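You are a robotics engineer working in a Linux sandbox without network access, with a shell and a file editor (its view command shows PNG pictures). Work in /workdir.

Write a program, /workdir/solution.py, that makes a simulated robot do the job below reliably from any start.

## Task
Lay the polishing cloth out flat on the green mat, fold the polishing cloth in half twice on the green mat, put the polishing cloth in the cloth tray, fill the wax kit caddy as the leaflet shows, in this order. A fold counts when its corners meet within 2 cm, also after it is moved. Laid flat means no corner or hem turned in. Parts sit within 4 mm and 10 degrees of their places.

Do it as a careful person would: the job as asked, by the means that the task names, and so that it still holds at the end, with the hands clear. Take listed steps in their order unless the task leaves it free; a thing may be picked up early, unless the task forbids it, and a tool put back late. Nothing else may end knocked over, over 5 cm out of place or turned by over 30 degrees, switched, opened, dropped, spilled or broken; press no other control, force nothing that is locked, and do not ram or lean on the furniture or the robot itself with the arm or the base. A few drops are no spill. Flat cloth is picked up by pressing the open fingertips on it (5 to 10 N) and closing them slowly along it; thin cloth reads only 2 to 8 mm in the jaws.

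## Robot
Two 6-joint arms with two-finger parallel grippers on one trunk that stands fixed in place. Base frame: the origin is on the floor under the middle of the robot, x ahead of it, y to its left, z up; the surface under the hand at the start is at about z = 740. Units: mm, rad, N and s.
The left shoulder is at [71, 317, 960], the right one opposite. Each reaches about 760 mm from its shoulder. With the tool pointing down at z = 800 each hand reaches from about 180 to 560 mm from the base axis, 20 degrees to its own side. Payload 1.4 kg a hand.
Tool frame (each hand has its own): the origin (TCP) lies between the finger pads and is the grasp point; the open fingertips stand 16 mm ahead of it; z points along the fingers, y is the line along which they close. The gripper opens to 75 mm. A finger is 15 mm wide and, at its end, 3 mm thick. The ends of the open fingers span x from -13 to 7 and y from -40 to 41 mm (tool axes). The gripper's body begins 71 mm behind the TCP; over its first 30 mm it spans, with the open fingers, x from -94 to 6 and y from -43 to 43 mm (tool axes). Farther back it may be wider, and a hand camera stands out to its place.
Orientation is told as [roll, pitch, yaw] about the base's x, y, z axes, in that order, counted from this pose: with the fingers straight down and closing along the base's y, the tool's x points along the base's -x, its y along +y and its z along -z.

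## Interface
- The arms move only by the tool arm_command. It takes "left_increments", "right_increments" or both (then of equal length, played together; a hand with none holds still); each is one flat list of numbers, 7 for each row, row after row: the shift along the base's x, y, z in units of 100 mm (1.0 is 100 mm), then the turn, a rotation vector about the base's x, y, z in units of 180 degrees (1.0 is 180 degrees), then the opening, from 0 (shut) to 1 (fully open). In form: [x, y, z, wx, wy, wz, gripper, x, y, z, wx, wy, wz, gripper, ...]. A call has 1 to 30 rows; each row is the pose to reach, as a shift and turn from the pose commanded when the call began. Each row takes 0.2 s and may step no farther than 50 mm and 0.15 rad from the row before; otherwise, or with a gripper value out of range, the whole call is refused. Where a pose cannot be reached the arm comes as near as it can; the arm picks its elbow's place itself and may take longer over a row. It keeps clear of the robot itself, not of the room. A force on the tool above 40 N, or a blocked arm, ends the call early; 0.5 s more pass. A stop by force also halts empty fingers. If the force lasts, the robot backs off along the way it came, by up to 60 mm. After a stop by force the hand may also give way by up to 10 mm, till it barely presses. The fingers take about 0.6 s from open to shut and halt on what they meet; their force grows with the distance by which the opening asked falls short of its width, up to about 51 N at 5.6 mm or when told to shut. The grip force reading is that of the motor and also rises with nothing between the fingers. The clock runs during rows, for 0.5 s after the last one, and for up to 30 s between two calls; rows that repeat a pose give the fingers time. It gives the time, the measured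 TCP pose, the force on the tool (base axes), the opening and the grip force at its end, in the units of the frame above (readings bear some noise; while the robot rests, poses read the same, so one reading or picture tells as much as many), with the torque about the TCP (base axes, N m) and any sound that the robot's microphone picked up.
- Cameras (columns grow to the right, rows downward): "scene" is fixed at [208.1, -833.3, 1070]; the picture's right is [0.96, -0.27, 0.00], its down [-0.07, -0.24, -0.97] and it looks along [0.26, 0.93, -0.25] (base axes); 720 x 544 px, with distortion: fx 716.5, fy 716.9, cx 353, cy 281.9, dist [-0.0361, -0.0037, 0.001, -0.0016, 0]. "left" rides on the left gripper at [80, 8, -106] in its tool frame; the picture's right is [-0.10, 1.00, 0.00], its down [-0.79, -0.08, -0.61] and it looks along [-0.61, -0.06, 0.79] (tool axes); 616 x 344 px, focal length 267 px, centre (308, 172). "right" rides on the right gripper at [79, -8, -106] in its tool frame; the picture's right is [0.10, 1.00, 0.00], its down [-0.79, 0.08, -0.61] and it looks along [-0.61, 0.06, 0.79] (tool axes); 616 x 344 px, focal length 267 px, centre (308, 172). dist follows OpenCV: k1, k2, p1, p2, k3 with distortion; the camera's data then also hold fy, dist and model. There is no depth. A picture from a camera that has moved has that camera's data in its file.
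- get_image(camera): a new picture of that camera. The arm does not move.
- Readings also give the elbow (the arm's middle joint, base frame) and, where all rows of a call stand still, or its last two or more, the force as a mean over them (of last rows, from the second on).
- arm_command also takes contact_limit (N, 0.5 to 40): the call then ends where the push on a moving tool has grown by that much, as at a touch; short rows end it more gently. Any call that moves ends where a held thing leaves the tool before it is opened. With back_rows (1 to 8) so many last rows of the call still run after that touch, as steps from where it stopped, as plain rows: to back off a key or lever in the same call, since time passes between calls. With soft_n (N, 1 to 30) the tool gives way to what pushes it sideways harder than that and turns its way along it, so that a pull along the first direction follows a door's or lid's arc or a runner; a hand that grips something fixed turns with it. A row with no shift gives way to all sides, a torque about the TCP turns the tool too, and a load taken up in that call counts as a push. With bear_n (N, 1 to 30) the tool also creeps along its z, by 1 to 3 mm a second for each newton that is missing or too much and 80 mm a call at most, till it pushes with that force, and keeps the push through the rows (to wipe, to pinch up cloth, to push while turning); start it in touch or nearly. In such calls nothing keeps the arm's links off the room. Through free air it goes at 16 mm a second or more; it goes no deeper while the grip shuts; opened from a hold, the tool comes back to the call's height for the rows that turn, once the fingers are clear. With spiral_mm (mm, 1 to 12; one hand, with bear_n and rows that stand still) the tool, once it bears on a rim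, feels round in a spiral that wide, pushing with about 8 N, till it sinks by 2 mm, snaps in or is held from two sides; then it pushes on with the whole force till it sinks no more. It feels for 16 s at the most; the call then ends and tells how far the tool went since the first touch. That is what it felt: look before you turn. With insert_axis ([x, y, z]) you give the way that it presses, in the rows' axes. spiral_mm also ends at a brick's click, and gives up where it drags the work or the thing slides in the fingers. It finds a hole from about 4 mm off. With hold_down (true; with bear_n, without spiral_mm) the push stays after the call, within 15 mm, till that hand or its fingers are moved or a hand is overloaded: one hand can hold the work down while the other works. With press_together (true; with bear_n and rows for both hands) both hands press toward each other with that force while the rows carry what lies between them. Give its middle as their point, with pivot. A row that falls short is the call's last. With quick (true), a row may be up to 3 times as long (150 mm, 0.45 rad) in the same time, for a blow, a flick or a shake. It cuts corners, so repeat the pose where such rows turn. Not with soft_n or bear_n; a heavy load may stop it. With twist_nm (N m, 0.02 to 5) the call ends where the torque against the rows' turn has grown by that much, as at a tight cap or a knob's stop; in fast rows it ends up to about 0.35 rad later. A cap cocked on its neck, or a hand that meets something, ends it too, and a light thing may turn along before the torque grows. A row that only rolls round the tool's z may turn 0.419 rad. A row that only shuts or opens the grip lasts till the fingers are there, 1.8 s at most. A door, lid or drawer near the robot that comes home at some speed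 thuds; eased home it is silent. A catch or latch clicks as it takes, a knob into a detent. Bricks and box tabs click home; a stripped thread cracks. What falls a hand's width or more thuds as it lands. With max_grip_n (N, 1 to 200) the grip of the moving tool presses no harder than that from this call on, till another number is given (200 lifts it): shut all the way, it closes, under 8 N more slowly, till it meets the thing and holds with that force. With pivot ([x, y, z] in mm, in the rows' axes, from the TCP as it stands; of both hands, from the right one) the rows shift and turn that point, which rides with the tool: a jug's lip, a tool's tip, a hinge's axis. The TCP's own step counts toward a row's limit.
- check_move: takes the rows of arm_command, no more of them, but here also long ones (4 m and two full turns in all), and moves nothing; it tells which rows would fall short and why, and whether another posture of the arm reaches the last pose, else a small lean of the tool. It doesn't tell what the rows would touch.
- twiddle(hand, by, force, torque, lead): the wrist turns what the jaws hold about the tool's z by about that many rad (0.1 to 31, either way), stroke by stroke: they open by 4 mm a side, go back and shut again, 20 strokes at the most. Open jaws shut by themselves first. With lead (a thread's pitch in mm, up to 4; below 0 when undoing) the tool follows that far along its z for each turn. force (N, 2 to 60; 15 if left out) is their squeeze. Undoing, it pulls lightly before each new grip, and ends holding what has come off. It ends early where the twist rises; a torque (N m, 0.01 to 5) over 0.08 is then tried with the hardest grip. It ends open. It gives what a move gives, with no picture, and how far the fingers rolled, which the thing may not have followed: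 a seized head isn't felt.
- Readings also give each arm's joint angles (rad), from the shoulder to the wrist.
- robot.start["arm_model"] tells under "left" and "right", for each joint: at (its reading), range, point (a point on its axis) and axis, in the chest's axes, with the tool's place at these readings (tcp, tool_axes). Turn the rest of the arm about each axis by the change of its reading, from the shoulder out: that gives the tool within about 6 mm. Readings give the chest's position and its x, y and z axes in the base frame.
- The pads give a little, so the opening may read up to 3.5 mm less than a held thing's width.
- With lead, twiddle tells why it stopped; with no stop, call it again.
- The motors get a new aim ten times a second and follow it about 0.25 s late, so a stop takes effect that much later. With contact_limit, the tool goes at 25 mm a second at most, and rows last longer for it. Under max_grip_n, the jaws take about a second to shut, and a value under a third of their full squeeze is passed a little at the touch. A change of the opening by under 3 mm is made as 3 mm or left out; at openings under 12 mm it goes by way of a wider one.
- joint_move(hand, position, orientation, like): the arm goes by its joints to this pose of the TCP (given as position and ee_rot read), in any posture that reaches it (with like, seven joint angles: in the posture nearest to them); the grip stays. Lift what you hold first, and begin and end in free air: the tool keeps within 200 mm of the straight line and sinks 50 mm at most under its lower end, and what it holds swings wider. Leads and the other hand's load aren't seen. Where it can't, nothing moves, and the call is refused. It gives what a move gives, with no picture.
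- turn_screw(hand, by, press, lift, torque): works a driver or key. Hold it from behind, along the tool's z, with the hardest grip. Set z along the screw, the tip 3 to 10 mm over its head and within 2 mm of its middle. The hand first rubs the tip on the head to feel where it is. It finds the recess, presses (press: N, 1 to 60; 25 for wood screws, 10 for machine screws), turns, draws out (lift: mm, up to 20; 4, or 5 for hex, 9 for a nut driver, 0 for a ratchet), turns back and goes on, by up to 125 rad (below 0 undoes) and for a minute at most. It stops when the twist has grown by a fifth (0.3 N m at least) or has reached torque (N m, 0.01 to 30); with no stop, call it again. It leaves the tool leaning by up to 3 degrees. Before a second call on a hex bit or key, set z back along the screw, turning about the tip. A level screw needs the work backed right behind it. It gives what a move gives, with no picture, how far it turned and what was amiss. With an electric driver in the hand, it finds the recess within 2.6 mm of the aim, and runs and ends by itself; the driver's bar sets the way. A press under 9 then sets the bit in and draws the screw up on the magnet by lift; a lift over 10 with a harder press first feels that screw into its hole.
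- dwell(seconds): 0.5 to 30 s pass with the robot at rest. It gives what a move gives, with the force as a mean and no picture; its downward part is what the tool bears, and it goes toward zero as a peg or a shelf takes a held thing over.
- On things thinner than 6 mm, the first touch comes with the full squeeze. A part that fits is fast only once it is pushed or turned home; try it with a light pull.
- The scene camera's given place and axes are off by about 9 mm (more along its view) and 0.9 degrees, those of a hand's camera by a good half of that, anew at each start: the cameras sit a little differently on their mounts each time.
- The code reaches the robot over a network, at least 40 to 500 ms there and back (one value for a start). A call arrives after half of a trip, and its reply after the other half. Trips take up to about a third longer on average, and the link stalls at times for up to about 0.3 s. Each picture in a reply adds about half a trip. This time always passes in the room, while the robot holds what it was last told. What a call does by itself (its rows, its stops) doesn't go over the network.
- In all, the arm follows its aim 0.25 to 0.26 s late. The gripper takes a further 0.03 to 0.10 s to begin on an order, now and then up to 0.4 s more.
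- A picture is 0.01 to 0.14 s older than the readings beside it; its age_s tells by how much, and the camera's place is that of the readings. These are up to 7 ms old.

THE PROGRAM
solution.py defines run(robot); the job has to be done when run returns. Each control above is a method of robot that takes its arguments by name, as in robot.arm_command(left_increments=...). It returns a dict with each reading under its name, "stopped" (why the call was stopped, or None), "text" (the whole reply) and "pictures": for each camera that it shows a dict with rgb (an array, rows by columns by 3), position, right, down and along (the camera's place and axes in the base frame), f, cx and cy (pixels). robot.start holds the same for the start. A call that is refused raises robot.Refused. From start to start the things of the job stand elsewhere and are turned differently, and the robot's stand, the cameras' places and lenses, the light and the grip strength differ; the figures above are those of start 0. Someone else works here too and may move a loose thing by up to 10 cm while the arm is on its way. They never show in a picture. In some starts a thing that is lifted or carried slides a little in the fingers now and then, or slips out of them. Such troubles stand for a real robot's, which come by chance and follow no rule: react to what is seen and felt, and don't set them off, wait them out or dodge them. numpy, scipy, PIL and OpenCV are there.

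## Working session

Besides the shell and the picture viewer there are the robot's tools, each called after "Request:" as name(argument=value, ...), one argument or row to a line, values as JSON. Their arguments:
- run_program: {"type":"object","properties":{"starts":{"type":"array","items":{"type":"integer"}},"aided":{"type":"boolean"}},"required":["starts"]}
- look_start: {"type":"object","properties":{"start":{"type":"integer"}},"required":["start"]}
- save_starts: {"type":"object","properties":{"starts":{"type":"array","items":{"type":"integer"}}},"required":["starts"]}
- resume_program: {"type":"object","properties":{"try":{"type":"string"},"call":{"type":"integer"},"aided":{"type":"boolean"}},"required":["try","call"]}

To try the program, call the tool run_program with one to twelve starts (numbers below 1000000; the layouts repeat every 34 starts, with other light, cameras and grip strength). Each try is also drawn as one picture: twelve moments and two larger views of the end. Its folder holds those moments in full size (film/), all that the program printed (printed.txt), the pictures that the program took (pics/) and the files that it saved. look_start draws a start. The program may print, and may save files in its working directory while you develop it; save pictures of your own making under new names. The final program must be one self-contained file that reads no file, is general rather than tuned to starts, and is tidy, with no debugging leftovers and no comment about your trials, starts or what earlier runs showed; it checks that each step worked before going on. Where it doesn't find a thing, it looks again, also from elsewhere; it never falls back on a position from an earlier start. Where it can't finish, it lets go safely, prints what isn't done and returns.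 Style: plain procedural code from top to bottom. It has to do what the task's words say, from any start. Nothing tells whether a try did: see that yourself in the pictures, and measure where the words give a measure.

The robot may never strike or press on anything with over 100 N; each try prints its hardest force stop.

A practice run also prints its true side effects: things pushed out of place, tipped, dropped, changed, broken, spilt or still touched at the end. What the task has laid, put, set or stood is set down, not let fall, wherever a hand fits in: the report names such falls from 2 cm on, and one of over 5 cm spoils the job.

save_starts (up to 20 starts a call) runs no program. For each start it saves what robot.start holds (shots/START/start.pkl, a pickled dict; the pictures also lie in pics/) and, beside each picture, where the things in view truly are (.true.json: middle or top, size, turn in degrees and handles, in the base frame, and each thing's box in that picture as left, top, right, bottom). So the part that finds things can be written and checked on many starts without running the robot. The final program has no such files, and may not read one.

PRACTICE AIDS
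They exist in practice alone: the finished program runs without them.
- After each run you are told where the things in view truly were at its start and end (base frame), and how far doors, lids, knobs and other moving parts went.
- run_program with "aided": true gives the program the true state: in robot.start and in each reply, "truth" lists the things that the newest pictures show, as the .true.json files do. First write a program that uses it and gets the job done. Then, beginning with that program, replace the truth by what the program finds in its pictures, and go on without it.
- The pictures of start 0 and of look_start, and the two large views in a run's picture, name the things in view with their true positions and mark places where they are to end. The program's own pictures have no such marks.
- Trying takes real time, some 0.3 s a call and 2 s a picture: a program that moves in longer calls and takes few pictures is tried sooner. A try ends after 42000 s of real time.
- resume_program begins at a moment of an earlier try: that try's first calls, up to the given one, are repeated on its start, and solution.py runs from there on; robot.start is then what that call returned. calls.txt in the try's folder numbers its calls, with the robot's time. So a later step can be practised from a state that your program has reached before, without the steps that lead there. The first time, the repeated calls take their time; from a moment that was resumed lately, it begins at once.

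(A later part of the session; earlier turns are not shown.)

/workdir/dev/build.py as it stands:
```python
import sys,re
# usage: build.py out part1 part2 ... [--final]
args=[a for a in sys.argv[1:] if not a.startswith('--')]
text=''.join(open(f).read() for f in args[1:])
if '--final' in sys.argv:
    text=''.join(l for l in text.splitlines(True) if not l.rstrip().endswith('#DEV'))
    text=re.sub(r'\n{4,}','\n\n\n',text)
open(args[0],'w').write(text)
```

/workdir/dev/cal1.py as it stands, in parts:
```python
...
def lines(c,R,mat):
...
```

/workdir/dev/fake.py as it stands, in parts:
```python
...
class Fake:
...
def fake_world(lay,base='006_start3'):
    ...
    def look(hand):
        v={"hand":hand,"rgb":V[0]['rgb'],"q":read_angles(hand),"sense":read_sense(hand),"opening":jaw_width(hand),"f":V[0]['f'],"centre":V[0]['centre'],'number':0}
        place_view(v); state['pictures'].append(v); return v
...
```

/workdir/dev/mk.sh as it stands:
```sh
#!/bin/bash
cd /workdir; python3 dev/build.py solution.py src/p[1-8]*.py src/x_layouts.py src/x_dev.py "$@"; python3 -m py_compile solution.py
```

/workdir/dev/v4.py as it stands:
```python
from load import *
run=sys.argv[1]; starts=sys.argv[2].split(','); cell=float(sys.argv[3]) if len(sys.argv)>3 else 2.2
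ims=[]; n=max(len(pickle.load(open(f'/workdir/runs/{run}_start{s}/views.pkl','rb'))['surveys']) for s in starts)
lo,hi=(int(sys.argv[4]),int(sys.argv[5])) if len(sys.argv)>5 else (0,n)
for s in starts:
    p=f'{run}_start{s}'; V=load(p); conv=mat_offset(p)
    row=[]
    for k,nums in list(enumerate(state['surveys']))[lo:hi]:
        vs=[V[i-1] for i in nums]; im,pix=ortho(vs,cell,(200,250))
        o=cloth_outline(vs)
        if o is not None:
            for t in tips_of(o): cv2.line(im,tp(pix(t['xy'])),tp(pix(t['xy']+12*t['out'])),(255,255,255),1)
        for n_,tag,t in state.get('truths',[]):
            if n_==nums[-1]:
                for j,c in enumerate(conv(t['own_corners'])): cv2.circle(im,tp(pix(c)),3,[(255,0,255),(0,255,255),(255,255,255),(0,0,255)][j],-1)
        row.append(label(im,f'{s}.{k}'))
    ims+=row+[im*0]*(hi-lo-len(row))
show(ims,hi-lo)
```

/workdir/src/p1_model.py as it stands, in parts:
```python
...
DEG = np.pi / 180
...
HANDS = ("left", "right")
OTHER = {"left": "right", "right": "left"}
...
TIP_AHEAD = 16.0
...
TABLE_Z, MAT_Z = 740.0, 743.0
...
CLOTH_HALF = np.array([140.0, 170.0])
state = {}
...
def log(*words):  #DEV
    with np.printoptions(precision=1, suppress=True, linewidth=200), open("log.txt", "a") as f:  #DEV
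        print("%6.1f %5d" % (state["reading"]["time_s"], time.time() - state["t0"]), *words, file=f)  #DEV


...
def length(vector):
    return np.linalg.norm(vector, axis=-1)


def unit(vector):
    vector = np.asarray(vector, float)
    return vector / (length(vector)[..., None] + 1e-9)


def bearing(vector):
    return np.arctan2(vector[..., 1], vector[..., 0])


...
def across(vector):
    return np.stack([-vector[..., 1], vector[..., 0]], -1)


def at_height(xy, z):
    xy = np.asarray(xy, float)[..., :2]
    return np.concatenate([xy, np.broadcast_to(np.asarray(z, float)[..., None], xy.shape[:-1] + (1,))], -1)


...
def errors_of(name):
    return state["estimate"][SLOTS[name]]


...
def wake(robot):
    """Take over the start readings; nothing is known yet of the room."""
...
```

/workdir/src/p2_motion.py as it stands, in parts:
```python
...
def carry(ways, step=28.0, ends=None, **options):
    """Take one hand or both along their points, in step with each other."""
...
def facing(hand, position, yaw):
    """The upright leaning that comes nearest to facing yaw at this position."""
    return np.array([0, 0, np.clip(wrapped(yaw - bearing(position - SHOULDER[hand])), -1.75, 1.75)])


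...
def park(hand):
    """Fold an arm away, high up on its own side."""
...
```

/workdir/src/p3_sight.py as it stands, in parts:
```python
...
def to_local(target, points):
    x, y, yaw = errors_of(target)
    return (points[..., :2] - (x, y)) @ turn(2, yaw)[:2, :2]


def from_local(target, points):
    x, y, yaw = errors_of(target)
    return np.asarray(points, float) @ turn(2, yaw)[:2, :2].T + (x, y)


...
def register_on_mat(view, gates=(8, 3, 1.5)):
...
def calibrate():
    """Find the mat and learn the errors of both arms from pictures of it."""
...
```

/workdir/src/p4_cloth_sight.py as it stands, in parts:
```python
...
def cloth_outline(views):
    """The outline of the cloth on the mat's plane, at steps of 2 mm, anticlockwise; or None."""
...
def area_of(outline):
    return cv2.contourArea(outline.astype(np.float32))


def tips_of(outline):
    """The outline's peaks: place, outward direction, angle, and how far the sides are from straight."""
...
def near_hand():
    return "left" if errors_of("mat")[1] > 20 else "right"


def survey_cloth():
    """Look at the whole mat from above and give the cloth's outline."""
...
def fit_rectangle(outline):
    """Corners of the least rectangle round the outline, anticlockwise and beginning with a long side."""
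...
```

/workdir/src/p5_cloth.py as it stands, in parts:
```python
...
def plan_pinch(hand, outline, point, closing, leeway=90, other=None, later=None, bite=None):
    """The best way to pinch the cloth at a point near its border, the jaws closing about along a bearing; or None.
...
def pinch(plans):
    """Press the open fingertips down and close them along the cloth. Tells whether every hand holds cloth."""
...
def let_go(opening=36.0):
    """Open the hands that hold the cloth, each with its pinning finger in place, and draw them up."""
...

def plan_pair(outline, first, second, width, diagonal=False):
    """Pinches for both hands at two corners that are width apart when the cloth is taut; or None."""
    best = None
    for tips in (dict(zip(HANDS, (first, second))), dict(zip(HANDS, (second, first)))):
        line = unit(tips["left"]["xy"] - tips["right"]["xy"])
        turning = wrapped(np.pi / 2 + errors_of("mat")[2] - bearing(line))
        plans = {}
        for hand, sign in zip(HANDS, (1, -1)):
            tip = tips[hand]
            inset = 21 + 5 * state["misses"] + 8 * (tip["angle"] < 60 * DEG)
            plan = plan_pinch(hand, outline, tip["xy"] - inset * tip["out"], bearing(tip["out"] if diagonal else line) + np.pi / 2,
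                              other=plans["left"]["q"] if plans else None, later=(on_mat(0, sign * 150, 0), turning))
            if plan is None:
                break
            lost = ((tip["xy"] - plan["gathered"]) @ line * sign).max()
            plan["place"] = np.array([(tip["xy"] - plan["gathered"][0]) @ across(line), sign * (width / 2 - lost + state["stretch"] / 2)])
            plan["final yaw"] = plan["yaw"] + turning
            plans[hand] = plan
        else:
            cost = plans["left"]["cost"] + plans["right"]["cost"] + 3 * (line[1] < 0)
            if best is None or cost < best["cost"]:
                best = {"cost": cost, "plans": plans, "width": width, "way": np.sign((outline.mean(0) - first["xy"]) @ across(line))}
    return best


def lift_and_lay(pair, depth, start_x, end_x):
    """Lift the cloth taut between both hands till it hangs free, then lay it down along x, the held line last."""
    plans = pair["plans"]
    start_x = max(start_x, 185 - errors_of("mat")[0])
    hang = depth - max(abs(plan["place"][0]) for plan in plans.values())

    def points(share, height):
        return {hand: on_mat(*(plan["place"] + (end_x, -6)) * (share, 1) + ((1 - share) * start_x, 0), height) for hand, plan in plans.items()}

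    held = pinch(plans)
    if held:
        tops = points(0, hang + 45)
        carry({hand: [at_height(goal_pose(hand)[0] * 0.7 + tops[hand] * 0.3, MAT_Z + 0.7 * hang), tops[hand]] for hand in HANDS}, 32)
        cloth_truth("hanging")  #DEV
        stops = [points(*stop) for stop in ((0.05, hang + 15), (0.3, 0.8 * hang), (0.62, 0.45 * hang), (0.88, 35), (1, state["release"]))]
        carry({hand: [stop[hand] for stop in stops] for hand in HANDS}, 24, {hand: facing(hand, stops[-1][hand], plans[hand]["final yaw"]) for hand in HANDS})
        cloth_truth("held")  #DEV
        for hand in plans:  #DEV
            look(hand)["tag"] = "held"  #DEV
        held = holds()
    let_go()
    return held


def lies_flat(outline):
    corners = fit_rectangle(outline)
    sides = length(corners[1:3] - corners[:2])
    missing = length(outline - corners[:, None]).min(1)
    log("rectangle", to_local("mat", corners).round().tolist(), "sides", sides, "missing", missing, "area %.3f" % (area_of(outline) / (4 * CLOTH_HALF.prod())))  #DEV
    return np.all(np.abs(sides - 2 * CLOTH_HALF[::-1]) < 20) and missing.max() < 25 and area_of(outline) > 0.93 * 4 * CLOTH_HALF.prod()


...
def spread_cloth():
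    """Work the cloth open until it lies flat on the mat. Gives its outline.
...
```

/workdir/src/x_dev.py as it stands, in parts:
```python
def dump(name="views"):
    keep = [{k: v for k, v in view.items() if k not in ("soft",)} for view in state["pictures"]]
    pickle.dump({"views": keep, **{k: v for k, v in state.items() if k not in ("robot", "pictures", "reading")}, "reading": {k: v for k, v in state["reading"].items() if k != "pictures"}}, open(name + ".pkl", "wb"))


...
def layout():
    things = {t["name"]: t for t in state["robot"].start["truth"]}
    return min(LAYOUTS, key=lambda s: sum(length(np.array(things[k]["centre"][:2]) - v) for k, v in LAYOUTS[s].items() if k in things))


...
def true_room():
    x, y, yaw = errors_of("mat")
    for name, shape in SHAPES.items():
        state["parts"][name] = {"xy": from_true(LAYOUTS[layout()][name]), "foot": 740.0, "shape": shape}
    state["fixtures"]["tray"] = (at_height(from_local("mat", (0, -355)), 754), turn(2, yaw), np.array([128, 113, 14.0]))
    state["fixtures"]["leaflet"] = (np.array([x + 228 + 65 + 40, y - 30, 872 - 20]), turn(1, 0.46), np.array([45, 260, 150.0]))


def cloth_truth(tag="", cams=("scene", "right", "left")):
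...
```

```bash
cd /workdir && python3 - <<'E'
p='/workdir/src/p5_cloth.py'; s=open(p).read()
s=s.replace('''    start_x = max(start_x, 185 - errors_of("mat")[0])
''','''    start_x, end_x = max(start_x, 185 - errors_of("mat")[0]), max(end_x, 195 - errors_of("mat")[0])
''')
s=s.replace("def plan_pair(outline, first, second, width, diagonal=False):","def plan_pair(outline, first, second, width, diagonal=False, slant=0.0):")
s=s.replace('''bearing(tip["out"] if diagonal else line) + np.pi / 2,''','''bearing(tip["out"] if diagonal else line) + np.pi / 2 + sign * slant,''')
open(p,'w').write(s)
E
cat > src/p6_fold.py <<'E'
# ---------------------------------------------------------------- folding and stowing the cloth

def corner_tips(outline):
    """The corners of the rectangle round the outline, as tips."""
    corners = fit_rectangle(outline)
    outs = unit(unit(corners - np.roll(corners, 1, 0)) + unit(corners - np.roll(corners, -1, 0)))
    return [{"xy": xy, "out": out, "angle": np.pi / 2, "crooked": 0.0} for xy, out in zip(corners, outs)]


def spot_corners(guesses, within):
    """Where the hands that hold the cloth see its free corners, given where they are thought to be."""
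    views = [look(hand) for hand in state["holding"]]
    for view in views:
        register_on_mat(view)
        view["tag"] = "apex"  #DEV
    outline = cloth_outline(views)
    tips = [tip["xy"] for tip in tips_of(outline) if tip["angle"] < 120 * DEG] if outline is not None else []
    found = [min([(length(xy - guess), tuple(xy)) for xy in tips] + [(within, tuple(guess))])[1] for guess in guesses]
    log("SPOTTED", to_local("mat", np.array(guesses)).round().tolist(), to_local("mat", np.array(found)).round().tolist())  #DEV
    return np.array(found)


def first_fold(outline, variant):
    tips = corner_tips(outline)
    near, far = sorted((tips[:2], tips[2:]), key=lambda ends: ends[0]["xy"][0] + ends[1]["xy"][0])
    state["stretch"] = 0
    pair = plan_pair(outline, *near, 2 * CLOTH_HALF[1], slant={"hem": 0, "hang": 0, "across": -np.pi / 4, "side": np.pi / 2}[variant])
    plans = pair["plans"]
    targets = np.array(sorted([tip["xy"] for tip in far], key=lambda xy: -xy[1]))
    if not pinch(plans):
        let_go()
        return False

    def over(targets, back, height, way):
        line = unit(targets[0] - targets[1])
        return {hand: at_height(targets.mean(0) + plan["place"][1] * line + way * (back + abs(plan["place"][0])) * across(line), MAT_Z + TIP_AHEAD + height)
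                for hand, plan in plans.items()}

    def through(*stops):
        carry({hand: [stop[hand] for stop in stops] for hand in HANDS}, 20, {hand: facing(hand, stops[-1][hand], plans[hand]["final yaw"]) for hand in HANDS})

    if variant == "hang":
        x = max(-170, 200 - errors_of("mat")[0])
        targets, way = from_local("mat", [[x + 35, 165], [x + 35, -175]]), -1
        through(over(targets, -20, 150, way), over(targets, -60, 290, way))
        through(over(targets, -50, 265, way), over(targets, 40, 195, way), over(targets, 150, 105, way))
        targets = spot_corners(targets, 70)
    else:
        way = 1
        through(over(targets, 190, 55, way), over(targets, 110, 100, way))
        targets = spot_corners(targets, 25)
    cloth_truth("apex")  #DEV
    through(over(targets, 60, 70, way), over(targets, 0, state["release"] + 6, way))
    cloth_truth("held")  #DEV
    for hand in plans:  #DEV
        look(hand)["tag"] = "held"  #DEV
    let_go()
    return True


def second_fold(outline, variant):
    corners = fit_rectangle(outline)
    ends = sorted((corners[1:3], corners[[3, 0]]), key=lambda end: -end[:, 1].sum())
    hand = near_hand()
    moving, staying = ends if hand == "left" else ends[::-1]
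    way = unit(staying.mean(0) - moving.mean(0))
    plan = plan_pinch(hand, outline, moving.mean(0) - -15 * way, bearing(way), leeway=0)
    park(OTHER[hand])
    if not pinch({hand: plan}):
        let_go()
        return False
    inward = (plan["gathered"][0] - moving.mean(0)) @ way

    def through(*stops):
        points = [at_height(staying.mean(0) - (back + inward) * way, MAT_Z + TIP_AHEAD + height) for back, height in stops]
        carry({hand: points}, 20, {hand: facing(hand, points[-1], plan["yaw"])})

    if variant == "hang":
        staying, way = moving + 80 * way, -way
        through((-60, 200), (-70, 350))
        through((-60, 325), (50, 240), (185, 130))
        staying = spot_corners(staying, 70)
    else:
        through((240, 65), (140, 125))
        staying = spot_corners(staying, 25)
    cloth_truth("apex")  #DEV
    through((70, 85), (0, state["release"] + 14))
    cloth_truth("held")  #DEV
    look(hand)["tag"] = "held"  #DEV
    let_go()
    return True


E
cat > dev/e7.py <<'E'
def run(robot):
    wake(robot)
    try:
        calibrate()
        true_room()
        state["floor"] = 870
        k = [0, 1, 2, 3, 4, 5, 6, 7, 9, 12, 22, 27].index(layout())
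        state.update(rounds=7, stretch=(4, 16)[k % 2], release=(6, 14, 24)[k % 3], bite=(30., 24.)[k // 2 % 2])
        log("layout", layout(), "PARAMS", state["stretch"], state["release"], state["bite"])
        try:
            outline = spread_cloth()
            log("FLAT")
        except GiveUp as e:
            log("GIVEUP", e)
            outline = survey_cloth()
            lies_flat(outline)
            cloth_truth("survey", ("left", "right", "scene"))
        corners = fit_rectangle(outline)
        if area_of(outline) > 0.85 * 4 * CLOTH_HALF.prod() and abs(unit(corners[1] - corners[0])[1]) > 0.8:
            variant = ("hem", "hang", "side", "hang", "across")[k % 5]
            log("ACT fold", variant)
            first_fold(outline, variant)
            outline = survey_cloth()
            cloth_truth("survey", ("left", "right", "scene"))
            if area_of(outline) < 0.62 * 4 * CLOTH_HALF.prod():
                log("ACT fold2", ("hem", "hang")[k // 2 % 2])
                second_fold(outline, ("hem", "hang")[k // 2 % 2])
                outline = survey_cloth()
                cloth_truth("survey", ("left", "right", "scene"))
    except (GiveUp, TypeError) as e:
        log("GIVEUP", e)
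    finally:
        dump()
E
dev/mk.sh dev/e7.py
cat > dev/t5.py <<'E'
from fake import *
def rect(x0,x1,y0,y1):
    c=np.array([[x0,y0],[x1,y0],[x1,y1],[x0,y1],[x0,y0]],float)
    return from_local('mat',np.vstack([np.linspace(a,b,int(length(b-a)/2),endpoint=False) for a,b in zip(c,c[1:])]))
for lay in [int(a) for a in sys.argv[1:]]:
    fake_world(lay); out=[]; state.update(stretch=0,release=12,misses=0)
    S.spot_corners=lambda g,w:np.array(g); S.cloth_truth=lambda *a:None; lines=[]; S.log=lambda *w: lines.append(w)
    def attempt(name,f):
        t=time.time(); t0=state['robot'].t
        survey_cloth()
        try: f(); out.append('%s %.0f %s'%(name,state['robot'].t-t0,[w[2] for w in lines if w[0]=='PINCHED'][-1]))
        except (GiveUp,TypeError,ValueError) as e: out.append('%s FAIL %s %s'%(name,e,[w for w in lines if w[0]=='NO WAY rows'][-1:])); state['holding'].clear()
    sh=np.clip(410 - errors_of("mat")[0], -31, 31)
    for v in ('hem','hang','side','across'): attempt(v,lambda:first_fold(rect(-140+sh,140+sh,-176,164),v))
    attempt('2hem',lambda:second_fold(rect(sh,140+sh,-176,164),'hem'))
    attempt('2hang',lambda:second_fold(rect(-130,10,-176,164),'hang'))
    print(lay,errors_of('mat')[:2],*out,sep='\n   ')
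E
cd dev; python3 t5.py 1 2 6 22 27
```

```text
1
   [ 490. -200.]
   hem 34 [(-1, 43, 2), (-1, 43, 3)]
   hang 41 [(-1, 43, 2), (-1, 43, 3)]
   side 36 [(1, 43, 3), (-1, 43, 0)]
   across 39 [(-1, 43, 3), (-1, 43, 2)]
   2hem 34 [(-1, 43, 0)]
   2hang 36 [(-1, 43, 0)]
2
   [340. 150.]
   hem 37 [(1, 43, 3), (1, 43, 2)]
   hang 47 [(1, 43, 3), (1, 43, 2)]
   side 37 [(1, 43, -7), (-1, 43, 0)]
   across 36 [(1, 43, 3), (-1, 43, 5)]
   2hem 33 [(1, 43, 0)]
   2hang 35 [(1, 43, 0)]
6
   [340.   0.]
   hem 36 [(-1, 43, 3), (1, 43, 3)]
   hang 43 [(-1, 43, 3), (1, 43, 3)]
   side 36 [(1, 43, -3), (-1, 43, -3)]
   across 36 [(1, 43, 3), (-1, 43, 4)]
   2hem 35 [(-1, 43, 1)]
   2hang 36 [(-1, 43, 2)]
22
   [440. 250.]
   hem 36 [(1, 43, 3), (1, 43, 2)]
   hang 43 [(1, 43, 3), (1, 43, 2)]
   side 35 [(1, 43, -1), (-1, 43, 3)]
   across 39 [(1, 43, 1), (1, 43, 3)]
   2hem 32 [(1, 43, 0)]
   2hang 34 [(1, 43, -1)]
27
   [490.   0.]
   hem 38 [(-1, 43, 3), (1, 43, 3)]
   hang 41 [(-1, 43, 3), (1, 43, 3)]
   side 36 [(1, 43, 2), (-1, 43, 1)]
   across 36 [(1, 43, 3), (-1, 43, 3)]
   2hem 36 [(-1, 43, 5)]
   2hang 37 [(-1, 43, 1)]
```

```bash
cd /workdir && sed -i 's/"across": -np.pi \/ 4/"across": np.pi \/ 4/' src/p6_fold.py && dev/mk.sh dev/e7.py && cd dev && python3 t5.py 6 && cat > sumlog.sh <<'E'
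#!/bin/bash
# one line per start: actions, pinch widths, share lying open
for d in $(ls -d /workdir/runs/$1_start* | sort -V); do echo "== ${d##*start}: $(grep -E 'PARAMS|ACT|PINCHED|GIVEUP|FLAT|TRUTH survey|NO WAY' $d/log.txt | awk '{ if ($3=="ACT") {printf " | %s",$4; if ($4=="edge") printf " %d/%d",$5,$6; if ($4~/fold/) printf " %s",$5} else if ($3=="PINCHED") {printf " %s",$4; if ($4!~/]/) printf "%s",$5} else if ($3=="TRUTH") {for(i=1;i<=NF;i++) if($i=="open") printf " o=%s",$(i+1)} else {$1="";$2=""; printf " %s",substr($0,1,90)} }')"; done
E
chmod +x sumlog.sh
```

```text
6
   [340.   0.]
   hem 36 [(-1, 43, 3), (1, 43, 3)]
   hang 43 [(-1, 43, 3), (1, 43, 3)]
   side 36 [(1, 43, -3), (-1, 43, -3)]
   across 38 [(0, 75, 0), (0, 75, 0)]
   2hem 32 [(-1, 43, 1)]
   2hang 36 [(-1, 43, 2)]
```

Request:
run_program(
  starts=[0,1,2,3,4,5,6,7,9,12,22,27],
  aided=true,
)

```text
start 0: the program ran to its end; ended at 331 s after 205 calls; force stops 0; side effects: none; picture: runs/009_start0/film.png
truly, at the start (base frame, mm): polishing cloth middle [389.0, 99.0, 767.0], its own corners [[392.0, 162.0, 744.0], [471.0, 117.0, 750.0], [313.0, 26.0, 744.0], [366.0, 171.0, 752.0]], 24% lying open; green mat top [440.0, 100.0, 743.0], turned -90.0 degrees; tray top [440.0, -255.0, 744.0], turned -90.0 degrees; wax kit caddy middle [607.0, 544.0, 755.0], turned 47.0 degrees; polish bottle middle [419.0, 408.0, 797.0], turned 140.0 degrees; glass rinse bottle middle [284.0, 472.0, 795.0], turned 106.0 degrees; tire gel bottle middle [330.0, 388.0, 790.0], turned 35.0 degrees; detailing brush middle [695.0, 348.0, 806.0], turned -95.0 degrees; car wax tin middle [353.0, 685.0, 763.0], turned -129.0 degrees; buffing pad middle [408.0, 509.0, 767.0], turned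 -121.0 degrees; waxing pad middle [514.0, 367.0, 767.0], turned -111.0 degrees; cloth tray middle [440.0, -255.0, 754.0], turned -90.0 degrees
truly, at the end (base frame, mm): polishing cloth middle [384.0, 74.0, 746.0], its own corners [[450.0, -141.0, 741.0], [531.0, 195.0, 744.0], [317.0, 286.0, 744.0], [431.0, -33.0, 745.0]], 68% lying open; green mat top [440.0, 100.0, 743.0], turned -90.0 degrees; tray top [441.0, -256.0, 744.0], turned -90.0 degrees; wax kit caddy middle [607.0, 544.0, 755.0], turned 47.0 degrees; polish bottle middle [416.0, 410.0, 797.0], turned 134.0 degrees; glass rinse bottle middle [284.0, 472.0, 795.0], turned 106.0 degrees; tire gel bottle middle [330.0, 388.0, 790.0], turned 35.0 degrees; detailing brush middle [695.0, 348.0, 806.0], turned -95.0 degrees; car wax tin middle [353.0, 685.0, 763.0], turned -129.0 degrees; buffing pad middle [408.0, 509.0, 767.0], turned -121.0 degrees; waxing pad middle [514.0, 367.0, 767.0], turned -111.0 degrees; cloth tray middle [441.0, -256.0, 754.0], turned -90.0 degrees; drying block middle [695.0, 348.0, 755.0], turned -95.0 degrees

start 1: the program ran to its end; ended at 397 s after 204 calls; force stops 0; side effects: none; picture: runs/009_start1/film.png
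truly, at the start (base frame, mm): polishing cloth middle [450.0, -166.0, 762.0], its own corners [[504.0, -107.0, 744.0], [541.0, -196.0, 750.0], [363.0, -160.0, 744.0], [467.0, -101.0, 745.0]], 25% lying open; green mat top [490.0, -200.0, 743.0], turned -90.0 degrees; tray top [490.0, -555.0, 744.0], turned -90.0 degrees; wax kit caddy middle [592.0, 177.0, 755.0], turned -96.0 degrees; polish bottle middle [457.0, 300.0, 797.0], turned -69.0 degrees; glass rinse bottle middle [369.0, 351.0, 795.0], turned 49.0 degrees; tire gel bottle middle [722.0, 157.0, 790.0], turned -87.0 degrees; detailing brush middle [722.0, 75.0, 806.0], turned -99.0 degrees; car wax tin middle [411.0, 77.0, 763.0], turned -35.0 degrees; buffing pad middle [435.0, 218.0, 767.0], turned 82.0 degrees; waxing pad middle [362.0, 187.0, 767.0], turned -89.0 degrees; cloth tray middle [490.0, -555.0, 754.0], turned -90.0 degrees
truly, at the end (base frame, mm): polishing cloth middle [445.0, -211.0, 748.0], its own corners [[376.0, 0.0, 744.0], [583.0, -266.0, 744.0], [337.0, -425.0, 748.0], [583.0, -188.0, 744.0]], 55% lying open; green mat top [490.0, -200.0, 743.0], turned -90.0 degrees; tray top [490.0, -555.0, 744.0], turned -90.0 degrees; wax kit caddy middle [592.0, 177.0, 755.0], turned -96.0 degrees; polish bottle middle [457.0, 300.0, 797.0], turned -69.0 degrees; glass rinse bottle middle [369.0, 351.0, 795.0], turned 49.0 degrees; tire gel bottle middle [722.0, 157.0, 790.0], turned -87.0 degrees; detailing brush middle [722.0, 75.0, 806.0], turned -99.0 degrees; car wax tin middle [411.0, 77.0, 763.0], turned -35.0 degrees; buffing pad middle [435.0, 218.0, 767.0], turned 82.0 degrees; waxing pad middle [362.0, 187.0, 767.0], turned -89.0 degrees; cloth tray middle [490.0, -555.0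, 754.0], turned -90.0 degrees

start 2: the program ran to its end; ended at 302 s after 193 calls; force stops 0; side effects: none; picture: runs/009_start2/film.png
truly, at the start (base frame, mm): polishing cloth middle [360.0, 182.0, 764.0], its own corners [[393.0, 230.0, 744.0], [458.0, 163.0, 760.0], [283.0, 141.0, 744.0], [343.0, 256.0, 744.0]], 27% lying open; green mat top [340.0, 150.0, 743.0], turned -90.0 degrees; tray top [340.0, -205.0, 744.0], turned -90.0 degrees; wax kit caddy middle [515.0, 562.0, 755.0], turned -155.0 degrees; polish bottle middle [380.0, 406.0, 797.0], turned 110.0 degrees; glass rinse bottle middle [315.0, 476.0, 795.0], turned -69.0 degrees; tire gel bottle middle [331.0, 599.0, 790.0], turned -42.0 degrees; detailing brush middle [576.0, 393.0, 806.0], turned -101.0 degrees; car wax tin middle [240.0, 410.0, 763.0], turned -86.0 degrees; buffing pad middle [251.0, 607.0, 767.0], turned 155.0 degrees; waxing pad middle [205.0, 516.0, 767.0], turned -77.0 degrees; cloth tray middle [340.0, -205.0, 754.0], turned -90.0 degrees; leaflet middle [665.0, 89.0, 873.0], turned -93.0 degrees
truly, at the end (base frame, mm): polishing cloth middle [374.0, 125.0, 752.0], its own corners [[359.0, 130.0, 744.0], [393.0, -89.0, 747.0], [343.0, 22.0, 744.0], [397.0, 350.0, 744.0]], 53% lying open; green mat top [340.0, 150.0, 743.0], turned -90.0 degrees; tray top [340.0, -205.0, 744.0], turned -90.0 degrees; wax kit caddy middle [515.0, 562.0, 755.0], turned -155.0 degrees; polish bottle middle [380.0, 406.0, 797.0], turned 110.0 degrees; glass rinse bottle middle [315.0, 476.0, 795.0], turned -69.0 degrees; tire gel bottle middle [331.0, 599.0, 790.0], turned -42.0 degrees; detailing brush middle [595.0, 406.0, 802.0], turned -104.0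 degrees; car wax tin middle [240.0, 410.0, 763.0], turned -86.0 degrees; buffing pad middle [251.0, 607.0, 767.0], turned 155.0 degrees; waxing pad middle [205.0, 516.0, 767.0], turned -77.0 degrees; leaflet middle [665.0, 89.0, 873.0], turned -93.0 degrees; cloth tray middle [340.0, -205.0, 754.0], turned -90.0 degrees

start 3: the program ran to its end; ended at 429 s after 222 calls; force stops 0; side effects: none; picture: runs/009_start3/film.png
truly, at the start (base frame, mm): polishing cloth middle [461.0, 136.0, 765.0], its own corners [[501.0, 185.0, 744.0], [548.0, 113.0, 752.0], [355.0, 112.0, 744.0], [479.0, 203.0, 761.0]], 25% lying open; green mat top [440.0, 150.0, 743.0], turned -90.0 degrees; tray top [440.0, -205.0, 744.0], turned -90.0 degrees; wax kit caddy middle [543.0, 599.0, 755.0], turned 85.0 degrees; polish bottle middle [718.0, 475.0, 797.0], turned -14.0 degrees; glass rinse bottle middle [418.0, 590.0, 795.0], turned -120.0 degrees; tire gel bottle middle [524.0, 403.0, 790.0], turned 97.0 degrees; detailing brush middle [611.0, 412.0, 806.0], turned -85.0 degrees; car wax tin middle [282.0, 429.0, 763.0], turned -79.0 degrees; buffing pad middle [313.0, 587.0, 767.0], turned 23.0 degrees; waxing pad middle [310.0, 513.0, 767.0], turned -75.0 degrees; cloth tray middle [440.0, -205.0, 754.0], turned -90.0 degrees
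truly, at the end (base frame, mm): polishing cloth middle [477.0, 144.0, 744.0], its own corners [[651.0, -10.0, 741.0], [297.0, 8.0, 755.0], [300.0, 296.0, 744.0], [652.0, 287.0, 741.0]], 98% lying open; green mat top [440.0, 150.0, 743.0], turned -90.0 degrees; tray top [440.0, -205.0, 744.0], turned -90.0 degrees; wax kit caddy middle [543.0, 599.0, 755.0], turned 85.0 degrees; polish bottle middle [718.0, 475.0, 797.0], turned -14.0 degrees; glass rinse bottle middle [418.0, 590.0, 795.0], turned -120.0 degrees; tire gel bottle middle [524.0, 403.0, 790.0], turned 97.0 degrees; detailing brush middle [611.0, 412.0, 806.0], turned -85.0 degrees; car wax tin middle [282.0, 429.0, 763.0], turned -79.0 degrees; buffing pad middle [313.0, 587.0, 767.0], turned 23.0 degrees; waxing pad middle [310.0, 513.0, 767.0], turned -75.0 degrees; drying block middle [611.0, 412.0, 755.0], turned -85.0 degrees; cloth tray middle [440.0, -205.0, 754.0], turned -90.0 degrees

start 4: the program ran to its end; ended at 138 s after 76 calls; force stops 0; side effects: none; picture: runs/009_start4/film.png
truly, at the start (base frame, mm): polishing cloth middle [337.0, -153.0, 762.0], its own corners [[360.0, -83.0, 744.0], [425.0, -150.0, 751.0], [248.0, -175.0, 744.0], [312.0, -76.0, 744.0]], 24% lying open; green mat top [390.0, -100.0, 743.0], turned -90.0 degrees; tray top [390.0, -455.0, 744.0], turned -90.0 degrees; wax kit caddy middle [534.0, 318.0, 755.0], turned 103.0 degrees; polish bottle middle [380.0, 207.0, 797.0], turned 167.0 degrees; glass rinse bottle middle [318.0, 456.0, 795.0], turned 12.0 degrees; tire gel bottle middle [479.0, 145.0, 790.0], turned 3.0 degrees; detailing brush middle [617.0, 118.0, 806.0], turned -89.0 degrees; car wax tin middle [289.0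, 181.0, 763.0], turned -95.0 degrees; buffing pad middle [256.0, 255.0, 767.0], turned 77.0 degrees; waxing pad middle [261.0, 346.0, 767.0], turned -127.0 degrees; drying block middle [617.0, 118.0, 755.0], turned -89.0 degrees; cloth tray middle [390.0, -455.0, 754.0], turned -90.0 degrees
truly, at the end (base frame, mm): polishing cloth middle [354.0, -141.0, 748.0], its own corners [[332.0, -341.0, 770.0], [398.0, -150.0, 745.0], [351.0, 101.0, 752.0], [489.0, -224.0, 744.0]], 48% lying open; green mat top [390.0, -100.0, 743.0], turned -90.0 degrees; tray top [390.0, -455.0, 744.0], turned -90.0 degrees; wax kit caddy middle [534.0, 318.0, 755.0], turned 103.0 degrees; polish bottle middle [380.0, 207.0, 797.0], turned 167.0 degrees; glass rinse bottle middle [318.0, 456.0, 795.0], turned 12.0 degrees; tire gel bottle middle [479.0, 145.0, 790.0], turned 3.0 degrees; detailing brush middle [617.0, 118.0, 806.0], turned -89.0 degrees; car wax tin middle [289.0, 181.0, 763.0], turned -95.0 degrees; buffing pad middle [256.0, 255.0, 767.0], turned 77.0 degrees; waxing pad middle [261.0, 346.0, 767.0], turned -127.0 degrees; drying block middle [617.0, 118.0, 755.0], turned -89.0 degrees

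start 5: the program ran to its end; ended at 370 s after 253 calls; force stops 1, the hardest at 40 N; side effects: none; picture: runs/009_start5/film.png
truly, at the start (base frame, mm): polishing cloth middle [392.0, 108.0, 764.0], its own corners [[403.0, 176.0, 746.0], [485.0, 132.0, 750.0], [333.0, 54.0, 744.0], [378.0, 186.0, 746.0]], 26% lying open; green mat top [390.0, 100.0, 743.0], turned -90.0 degrees; tray top [390.0, -255.0, 744.0], turned -90.0 degrees; wax kit caddy middle [490.0, 491.0, 755.0], turned -90.0 degrees; polish bottle middle [371.0, 427.0, 797.0], turned -96.0 degrees; glass rinse bottle middle [369.0, 361.0, 795.0], turned 114.0 degrees; tire gel bottle middle [314.0, 484.0, 790.0], turned -84.0 degrees; detailing brush middle [652.0, 375.0, 806.0], turned -98.0 degrees; car wax tin middle [276.0, 388.0, 763.0], turned 148.0 degrees; buffing pad middle [371.0, 590.0, 767.0], turned 158.0 degrees; waxing pad middle [286.0, 560.0, 767.0], turned -135.0 degrees; cloth tray middle [390.0, -255.0, 754.0], turned -90.0 degrees
truly, at the end (base frame, mm): polishing cloth middle [451.0, 75.0, 748.0], its own corners [[282.0, -72.0, 744.0], [374.0, 234.0, 755.0], [577.0, 234.0, 756.0], [562.0, -87.0, 744.0]], 80% lying open; green mat top [390.0, 100.0, 743.0], turned -90.0 degrees; tray top [390.0, -255.0, 744.0], turned -90.0 degrees; wax kit caddy middle [490.0, 491.0, 755.0], turned -90.0 degrees; polish bottle middle [371.0, 427.0, 797.0], turned -96.0 degrees; glass rinse bottle middle [369.0, 361.0, 795.0], turned 114.0 degrees; tire gel bottle middle [314.0, 484.0, 790.0], turned -84.0 degrees; detailing brush middle [652.0, 375.0, 806.0], turned -98.0 degrees; car wax tin middle [276.0, 388.0, 763.0], turned 148.0 degrees; waxing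 pad middle [286.0, 560.0, 767.0], turned -135.0 degrees; cloth tray middle [390.0, -255.0, 754.0], turned -90.0 degrees

start 6: the program ran to its end; ended at 295 s after 193 calls; force stops 0; side effects: none; picture: runs/009_start6/film.png
truly, at the start (base frame, mm): polishing cloth middle [341.0, 68.0, 762.0], its own corners [[376.0, 119.0, 744.0], [446.0, 52.0, 758.0], [257.0, 36.0, 744.0], [318.0, 134.0, 744.0]], 24% lying open; green mat top [340.0, 0.0, 743.0], turned -90.0 degrees; tray top [340.0, -355.0, 744.0], turned -90.0 degrees; wax kit caddy middle [447.0, 417.0, 755.0], turned 81.0 degrees; polish bottle middle [314.0, 347.0, 797.0], turned -54.0 degrees; glass rinse bottle middle [210.0, 431.0, 795.0], turned 132.0 degrees; tire gel bottle middle [319.0, 425.0, 790.0], turned 40.0 degrees; detailing brush middle [576.0, 262.0, 806.0], turned -82.0 degrees; car wax tin middle [225.0, 275.0, 763.0], turned -117.0 degrees; buffing pad middle [320.0, 574.0, 767.0], turned -76.0 degrees; waxing pad middle [177.0, 361.0, 767.0], turned -74.0 degrees; cloth tray middle [340.0, -355.0, 754.0], turned -90.0 degrees; drying block middle [576.0, 262.0, 755.0], turned -82.0 degrees
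truly, at the end (base frame, mm): polishing cloth middle [376.0, 0.0, 757.0], its own corners [[318.0, -49.0, 748.0], [515.0, -157.0, 745.0], [333.0, -103.0, 745.0], [320.0, 220.0, 758.0]], 45% lying open; green mat top [340.0, 0.0, 743.0], turned -90.0 degrees; tray top [340.0, -355.0, 744.0], turned -90.0 degrees; wax kit caddy middle [447.0, 417.0, 755.0], turned 81.0 degrees; polish bottle middle [314.0, 347.0, 797.0], turned -54.0 degrees; glass rinse bottle middle [210.0, 431.0, 795.0], turned 132.0 degrees; tire gel bottle middle [319.0, 425.0, 790.0], turned 40.0 degrees; detailing brush middle [576.0, 262.0, 806.0], turned -82.0 degrees; car wax tin middle [225.0, 275.0, 763.0], turned -117.0 degrees; buffing pad middle [320.0, 574.0, 767.0], turned -76.0 degrees; waxing pad middle [177.0, 361.0, 767.0], turned -74.0 degrees; cloth tray middle [340.0, -355.0, 754.0], turned -90.0 degrees; leaflet middle [721.0, -29.0, 873.0], turned -100.0 degrees

start 7: the program ran to its end; ended at 276 s after 175 calls; force stops 0; side effects: none; picture: runs/009_start7/film.png
truly, at the start (base frame, mm): polishing cloth middle [418.0, 170.0, 760.0], its own corners [[464.0, 241.0, 744.0], [524.0, 157.0, 772.0], [326.0, 135.0, 744.0], [382.0, 237.0, 744.0]], 24% lying open; green mat top [440.0, 150.0, 743.0], turned -90.0 degrees; tray top [440.0, -205.0, 744.0], turned -90.0 degrees; wax kit caddy middle [528.0, 525.0, 755.0], turned -98.0 degrees; polish bottle middle [676.0, 562.0, 797.0], turned 71.0 degrees; glass rinse bottle middle [393.0, 539.0, 795.0], turned -167.0 degrees; tire gel bottle middle [262.0, 670.0, 790.0], turned 96.0 degrees; detailing brush middle [689.0, 409.0, 806.0], turned -112.0 degrees; car wax tin middle [319.0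, 425.0, 763.0], turned 47.0 degrees; buffing pad middle [323.0, 620.0, 767.0], turned 86.0 degrees; waxing pad middle [313.0, 508.0, 767.0], turned -93.0 degrees; cloth tray middle [440.0, -205.0, 754.0], turned -90.0 degrees
truly, at the end (base frame, mm): polishing cloth middle [359.0, 124.0, 754.0], its own corners [[411.0, 6.0, 744.0], [418.0, 344.0, 749.0], [399.0, 67.0, 746.0], [225.0, -38.0, 753.0]], 43% lying open; green mat top [440.0, 150.0, 743.0], turned -90.0 degrees; tray top [440.0, -205.0, 744.0], turned -90.0 degrees; wax kit caddy middle [528.0, 525.0, 755.0], turned -98.0 degrees; polish bottle middle [676.0, 562.0, 797.0], turned 71.0 degrees; glass rinse bottle middle [393.0, 539.0, 795.0], turned -167.0 degrees; tire gel bottle middle [262.0, 670.0, 790.0], turned 96.0 degrees; detailing brush middle [689.0, 409.0, 806.0], turned -112.0 degrees; car wax tin middle [319.0, 425.0, 763.0], turned 47.0 degrees; buffing pad middle [323.0, 620.0, 767.0], turned 86.0 degrees; waxing pad middle [313.0, 508.0, 767.0], turned -93.0 degrees; drying block middle [689.0, 409.0, 755.0], turned -112.0 degrees; leaflet middle [849.0, 279.0, 873.0], turned -93.0 degrees

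start 9: the program ran to its end; ended at 335 s after 195 calls; force stops 0; side effects: none; picture: runs/009_start9/film.png
truly, at the start (base frame, mm): polishing cloth middle [438.0, 32.0, 762.0], its own corners [[487.0, 84.0, 744.0], [531.0, 5.0, 750.0], [352.0, 22.0, 744.0], [467.0, 112.0, 745.0]], 28% lying open; green mat top [440.0, 0.0, 743.0], turned -90.0 degrees; tray top [440.0, -355.0, 744.0], turned -90.0 degrees; wax kit caddy middle [600.0, 385.0, 755.0], turned 9.0 degrees; polish bottle middle [639.0, 75.0, 797.0], turned -17.0 degrees; glass rinse bottle middle [409.0, 434.0, 795.0], turned -153.0 degrees; tire gel bottle middle [395.0, 374.0, 790.0], turned -83.0 degrees; detailing brush middle [589.0, 256.0, 806.0], turned -91.0 degrees; car wax tin middle [407.0, 282.0, 763.0], turned -174.0 degrees; buffing pad middle [359.0, 531.0, 767.0], turned -110.0 degrees; waxing pad middle [321.0, 321.0, 767.0], turned 113.0 degrees; drying block middle [589.0, 256.0, 755.0], turned -91.0 degrees; cloth tray middle [440.0, -355.0, 754.0], turned -90.0 degrees
truly, at the end (base frame, mm): polishing cloth middle [458.0, 7.0, 750.0], its own corners [[593.0, -164.0, 744.0], [541.0, 157.0, 751.0], [252.0, 120.0, 746.0], [564.0, 32.0, 744.0]], 53% lying open; green mat top [440.0, 0.0, 743.0], turned -90.0 degrees; tray top [440.0, -359.0, 744.0], turned -89.0 degrees; wax kit caddy middle [600.0, 385.0, 755.0], turned 9.0 degrees; polish bottle middle [639.0, 75.0, 797.0], turned -17.0 degrees; glass rinse bottle middle [409.0, 434.0, 795.0], turned -153.0 degrees; tire gel bottle middle [395.0, 374.0, 790.0], turned -83.0 degrees; detailing brush middle [589.0, 256.0, 806.0], turned -91.0 degrees; car wax tin middle [407.0, 282.0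, 763.0], turned -174.0 degrees; buffing pad middle [359.0, 531.0, 767.0], turned -110.0 degrees; waxing pad middle [321.0, 321.0, 767.0], turned 113.0 degrees; cloth tray middle [440.0, -359.0, 754.0], turned -89.0 degrees

start 12: the program ran to its end; ended at 424 s after 275 calls; force stops 0; side effects: none; picture: runs/009_start12/film.png
truly, at the start (base frame, mm): polishing cloth middle [457.0, -191.0, 763.0], its own corners [[481.0, -133.0, 744.0], [550.0, -188.0, 753.0], [380.0, -238.0, 752.0], [435.0, -118.0, 744.0]], 27% lying open; green mat top [440.0, -150.0, 743.0], turned -90.0 degrees; tray top [440.0, -505.0, 744.0], turned -90.0 degrees; wax kit caddy middle [542.0, 205.0, 755.0], turned -92.0 degrees; polish bottle middle [393.0, 131.0, 797.0], turned 130.0 degrees; glass rinse bottle middle [499.0, 372.0, 795.0], turned -47.0 degrees; tire gel bottle middle [432.0, 261.0, 790.0], turned -68.0 degrees; detailing brush middle [665.0, 164.0, 806.0], turned -88.0 degrees; car wax tin middle [284.0, 114.0, 763.0], turned -74.0 degrees; buffing pad middle [426.0, 362.0, 767.0], turned 93.0 degrees; waxing pad middle [308.0, 233.0, 767.0], turned 11.0 degrees
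truly, at the end (base frame, mm): polishing cloth middle [552.0, -104.0, 755.0], its own corners [[580.0, -54.0, 745.0], [624.0, -189.0, 743.0], [639.0, -49.0, 741.0], [612.0, -37.0, 776.0]], 28% lying open; green mat top [440.0, -150.0, 743.0], turned -90.0 degrees; tray top [440.0, -505.0, 744.0], turned -90.0 degrees; wax kit caddy middle [542.0, 205.0, 755.0], turned -92.0 degrees; polish bottle middle [393.0, 131.0, 797.0], turned 130.0 degrees; glass rinse bottle middle [499.0, 372.0, 795.0], turned -47.0 degrees; tire gel bottle middle [432.0, 261.0, 790.0], turned -68.0 degrees; detailing brush middle [665.0, 164.0, 806.0], turned -88.0 degrees; car wax tin middle [284.0, 114.0, 763.0], turned -74.0 degrees; buffing pad middle [426.0, 362.0, 767.0], turned 93.0 degrees; waxing pad middle [308.0, 233.0, 767.0], turned 11.0 degrees; leaflet middle [752.0, -164.0, 873.0], turned -94.0 degrees; drying block middle [665.0, 164.0, 755.0], turned -88.0 degrees

start 22: the program ran to its end; ended at 347 s after 234 calls; force stops 1, the hardest at 50 N; side effects: none; picture: runs/009_start22/film.png
truly, at the start (base frame, mm): polishing cloth middle [421.0, 269.0, 761.0], its own corners [[453.0, 328.0, 744.0], [526.0, 259.0, 755.0], [322.0, 226.0, 744.0], [386.0, 346.0, 744.0]], 25% lying open; green mat top [440.0, 250.0, 743.0], turned -90.0 degrees; tray top [440.0, -105.0, 744.0], turned -90.0 degrees; wax kit caddy middle [523.0, 600.0, 755.0], turned -84.0 degrees; polish bottle middle [328.0, 576.0, 797.0], turned 75.0 degrees; glass rinse bottle middle [366.0, 686.0, 795.0], turned -177.0 degrees; tire gel bottle middle [395.0, 537.0, 790.0], turned 39.0 degrees; detailing brush middle [674.0, 400.0, 806.0], turned -107.0 degrees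; car wax tin middle [450.0, 796.0, 763.0], turned -177.0 degrees; buffing pad middle [294.0, 656.0, 767.0], turned -65.0 degrees; waxing pad middle [328.0, 779.0, 767.0], turned 32.0 degrees; cloth tray middle [440.0, -105.0, 754.0], turned -90.0 degrees
truly, at the end (base frame, mm): polishing cloth middle [433.0, 230.0, 749.0], its own corners [[515.0, 419.0, 749.0], [550.0, 84.0, 744.0], [353.0, 72.0, 744.0], [255.0, 358.0, 756.0]], 80% lying open; green mat top [440.0, 250.0, 743.0], turned -90.0 degrees; tray top [440.0, -105.0, 744.0], turned -90.0 degrees; wax kit caddy middle [523.0, 600.0, 755.0], turned -84.0 degrees; polish bottle middle [328.0, 576.0, 797.0], turned 75.0 degrees; glass rinse bottle middle [366.0, 686.0, 795.0], turned -177.0 degrees; tire gel bottle middle [395.0, 537.0, 790.0], turned 39.0 degrees; detailing brush middle [674.0, 400.0, 806.0], turned -107.0 degrees; car wax tin middle [450.0, 796.0, 763.0], turned -177.0 degrees; buffing pad middle [294.0, 656.0, 767.0], turned -65.0 degrees; waxing pad middle [328.0, 779.0, 767.0], turned 32.0 degrees; cloth tray middle [440.0, -105.0, 754.0], turned -90.0 degrees

start 27: the program ran to its end; ended at 310 s after 204 calls; force stops 0; side effects: none; picture: runs/009_start27/film.png
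truly, at the start (base frame, mm): polishing cloth middle [460.0, 42.0, 763.0], its own corners [[501.0, 97.0, 744.0], [550.0, 19.0, 753.0], [366.0, 30.0, 744.0], [478.0, 117.0, 744.0]], 25% lying open; green mat top [490.0, 0.0, 743.0], turned -90.0 degrees; tray top [490.0, -355.0, 744.0], turned -90.0 degrees; wax kit caddy middle [665.0, 468.0, 755.0], turned -125.0 degrees; polish bottle middle [344.0, 302.0, 797.0], turned -160.0 degrees; glass rinse bottle middle [428.0, 270.0, 795.0], turned 48.0 degrees; tire gel bottle middle [618.0, 254.0, 790.0], turned 109.0 degrees; detailing brush middle [754.0, 264.0, 806.0], turned -83.0 degrees; car wax tin middle [506.0, 277.0, 763.0], turned 74.0 degrees; buffing pad middle [373.0, 409.0, 767.0], turned 80.0 degrees; waxing pad middle [411.0, 548.0, 767.0], turned 7.0 degrees
truly, at the end (base frame, mm): polishing cloth middle [413.0, -6.0, 747.0], its own corners [[353.0, 194.0, 744.0], [569.0, -31.0, 744.0], [373.0, -234.0, 741.0], [503.0, 55.0, 744.0]], 54% lying open; green mat top [490.0, 0.0, 743.0], turned -90.0 degrees; tray top [490.0, -355.0, 744.0], turned -90.0 degrees; wax kit caddy middle [665.0, 468.0, 755.0], turned -125.0 degrees; polish bottle middle [344.0, 302.0, 797.0], turned -160.0 degrees; glass rinse bottle middle [428.0, 270.0, 795.0], turned 48.0 degrees; tire gel bottle middle [618.0, 254.0, 790.0], turned 109.0 degrees; detailing brush middle [754.0, 264.0, 806.0], turned -83.0 degrees; car wax tin middle [506.0, 277.0, 763.0], turned 74.0 degrees; buffing pad middle [373.0, 409.0, 767.0], turned 80.0 degrees; waxing pad middle [411.0, 548.0, 767.0], turned 7.0 degrees
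```

```bash
cd /workdir/dev && ./sumlog.sh 009; python3 v4.py 009 0,1,2,3,4,5 2.5 0 8; cp ../view/m.png ../view/m2.png;  python3 v4.py 009 6,7,9,12,22,27 2.5 0 8
```

```text
== 0:    layout 0 PARAMS 4 6 30.0 o=0.24 | any [2.8] o=0.38 | corner [2.2] o=0.49 | diagonal [2.2,2.0] o=0.54 | edge 340/1 [1.6,3.2] o=0.54 | any [2.2] o=0.44 | corner [1.6] o=0.49 | diagonal [2.8,1.8]   GIVEUP the cloth would not lie flat o=0.68
== 1:    layout 1 PARAMS 16 14 30.0 o=0.25 | any [2.6] o=0.41 | corner [1.9] o=0.34 | diagonal [1.9,2.2] o=0.56 | edge 340/1 [2.6,1.9] o=0.85 | any [2.2] o=0.45 | corner [1.9] o=0.39 | diagonal [2.6,2.6]   GIVEUP the cloth would not lie flat o=0.55
== 2:    layout 2 PARAMS 4 24 24.0 o=0.27 | any [3.6] o=0.38 | corner [0.0] o=0.36 | corner [1.0] o=0.47 | diagonal [8.6,0.0] o=0.46 | diagonal [6.6,1.3] o=0.56 | edge 340/1 [1.3,1.7] o=0.72 | any [2.0]   GIVEUP the cloth would not lie flat o=0.53
== 3:    layout 3 PARAMS 16 6 24.0 o=0.25 | any [2.8] o=0.41 | corner [2.2] o=0.41 | diagonal [2.5,1.6] o=0.47 | edge 340/1 [2.8,1.2] o=0.8 | edge 340/1 [2.8,1.2] o=0.87 | edge 340/-1 [2.2,1.9] o=0.99 | edge 280/-1 [1.6,1.2]   GIVEUP the cloth would not lie flat o=0.98
== 4:    layout 4 PARAMS 4 14 30.0 o=0.24 | any [2.5] o=0.42 | corner [1.8] o=0.48 | corner   GIVEUP the cloth lies out of reach o=0.48
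== 5:    layout 5 PARAMS 16 24 30.0 o=0.26 | any [4.8] o=0.41 | corner [1.8] o=0.43 | diagonal [1.8,1.5] o=0.26 | diagonal [2.7,2.1] o=0.24 | diagonal [2.7,3.3] o=0.36 | edge 340/1 [2.4,2.1] o=0.66 | edge 340/1 [3.0,1.8]   GIVEUP the cloth would not lie flat o=0.8 | fold hem [0.0,0.0] o=0.8
== 6:    layout 6 PARAMS 4 6 24.0 o=0.24 | any [3.4] o=0.32 | corner [2.7] o=0.41 | corner [0.0] o=0.41 | corner [1.0] o=0.43 | diagonal [2.4,2.0] o=0.51 | edge 340/1 [2.7,1.0] o=0.43 | any [2.4]   GIVEUP the cloth would not lie flat o=0.45
== 7:    layout 7 PARAMS 16 14 24.0 o=0.24 | any [2.4] o=0.36 | edge 280/1 [2.2,0.0] o=0.37 | corner [2.4] o=0.33 | corner [0.0] o=0.32 | corner [0.0] o=0.32 | corner [0.0] o=0.32 | corner [2.4]   GIVEUP the cloth would not lie flat o=0.43
== 9:    layout 9 PARAMS 4 24 30.0 o=0.28 | any [2.2] o=0.45 | corner [2.0] o=0.37 | diagonal [2.2,2.0] o=0.49 | edge 340/1 [0.5,2.5] o=0.51 | edge 340/1 [1.5,3.0] o=0.53 | any [0.0] o=0.53 | any [0.0]   GIVEUP the cloth would not lie flat o=0.53
== 12:    layout 12 PARAMS 16 6 30.0 o=0.27 | any [2.6] o=0.44 | corner [2.2] o=0.38 | diagonal [2.4,3.3] o=0.49 | edge 280/1 [0.0,0.0] o=0.49 | edge 280/1 [1.8,2.0] o=0.83 | edge 280/1 [2.2,1.1] o=0.84 | edge 280/-1 [2.0,1.8]   GIVEUP the cloth would not lie flat o=0.79 | fold across [2.6,1.5] o=0.4 | fold2 hem [2.4] o=0.28
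== 22:    layout 22 PARAMS 4 14 24.0 o=0.25 | any [3.4] o=0.29 | corner [2.2] o=0.54 | diagonal [2.2,0.0] o=0.54 | diagonal [2.5,1.6] o=0.49 | edge 340/1 [0.0,0.0] o=0.49 | edge 340/1 [0.0,3.0] o=0.47 | edge 340/1 [1.0,2.5]   GIVEUP the cloth would not lie flat o=0.8 | fold hem [1.4,0.0] o=0.8
== 27:    layout 27 PARAMS 16 24 24.0 o=0.25 | any [3.0] o=0.33 | corner [2.1] o=0.47 | diagonal [2.7,1.8] o=0.51 | edge 280/1 [0.0,3.3] o=0.5 | edge 340/1 [0.0,0.0] o=0.51 | edge 280/1 [0.0,4.2] o=0.52 | edge 340/1 [0.0,0.0]   GIVEUP the cloth would not lie flat o=0.54
```

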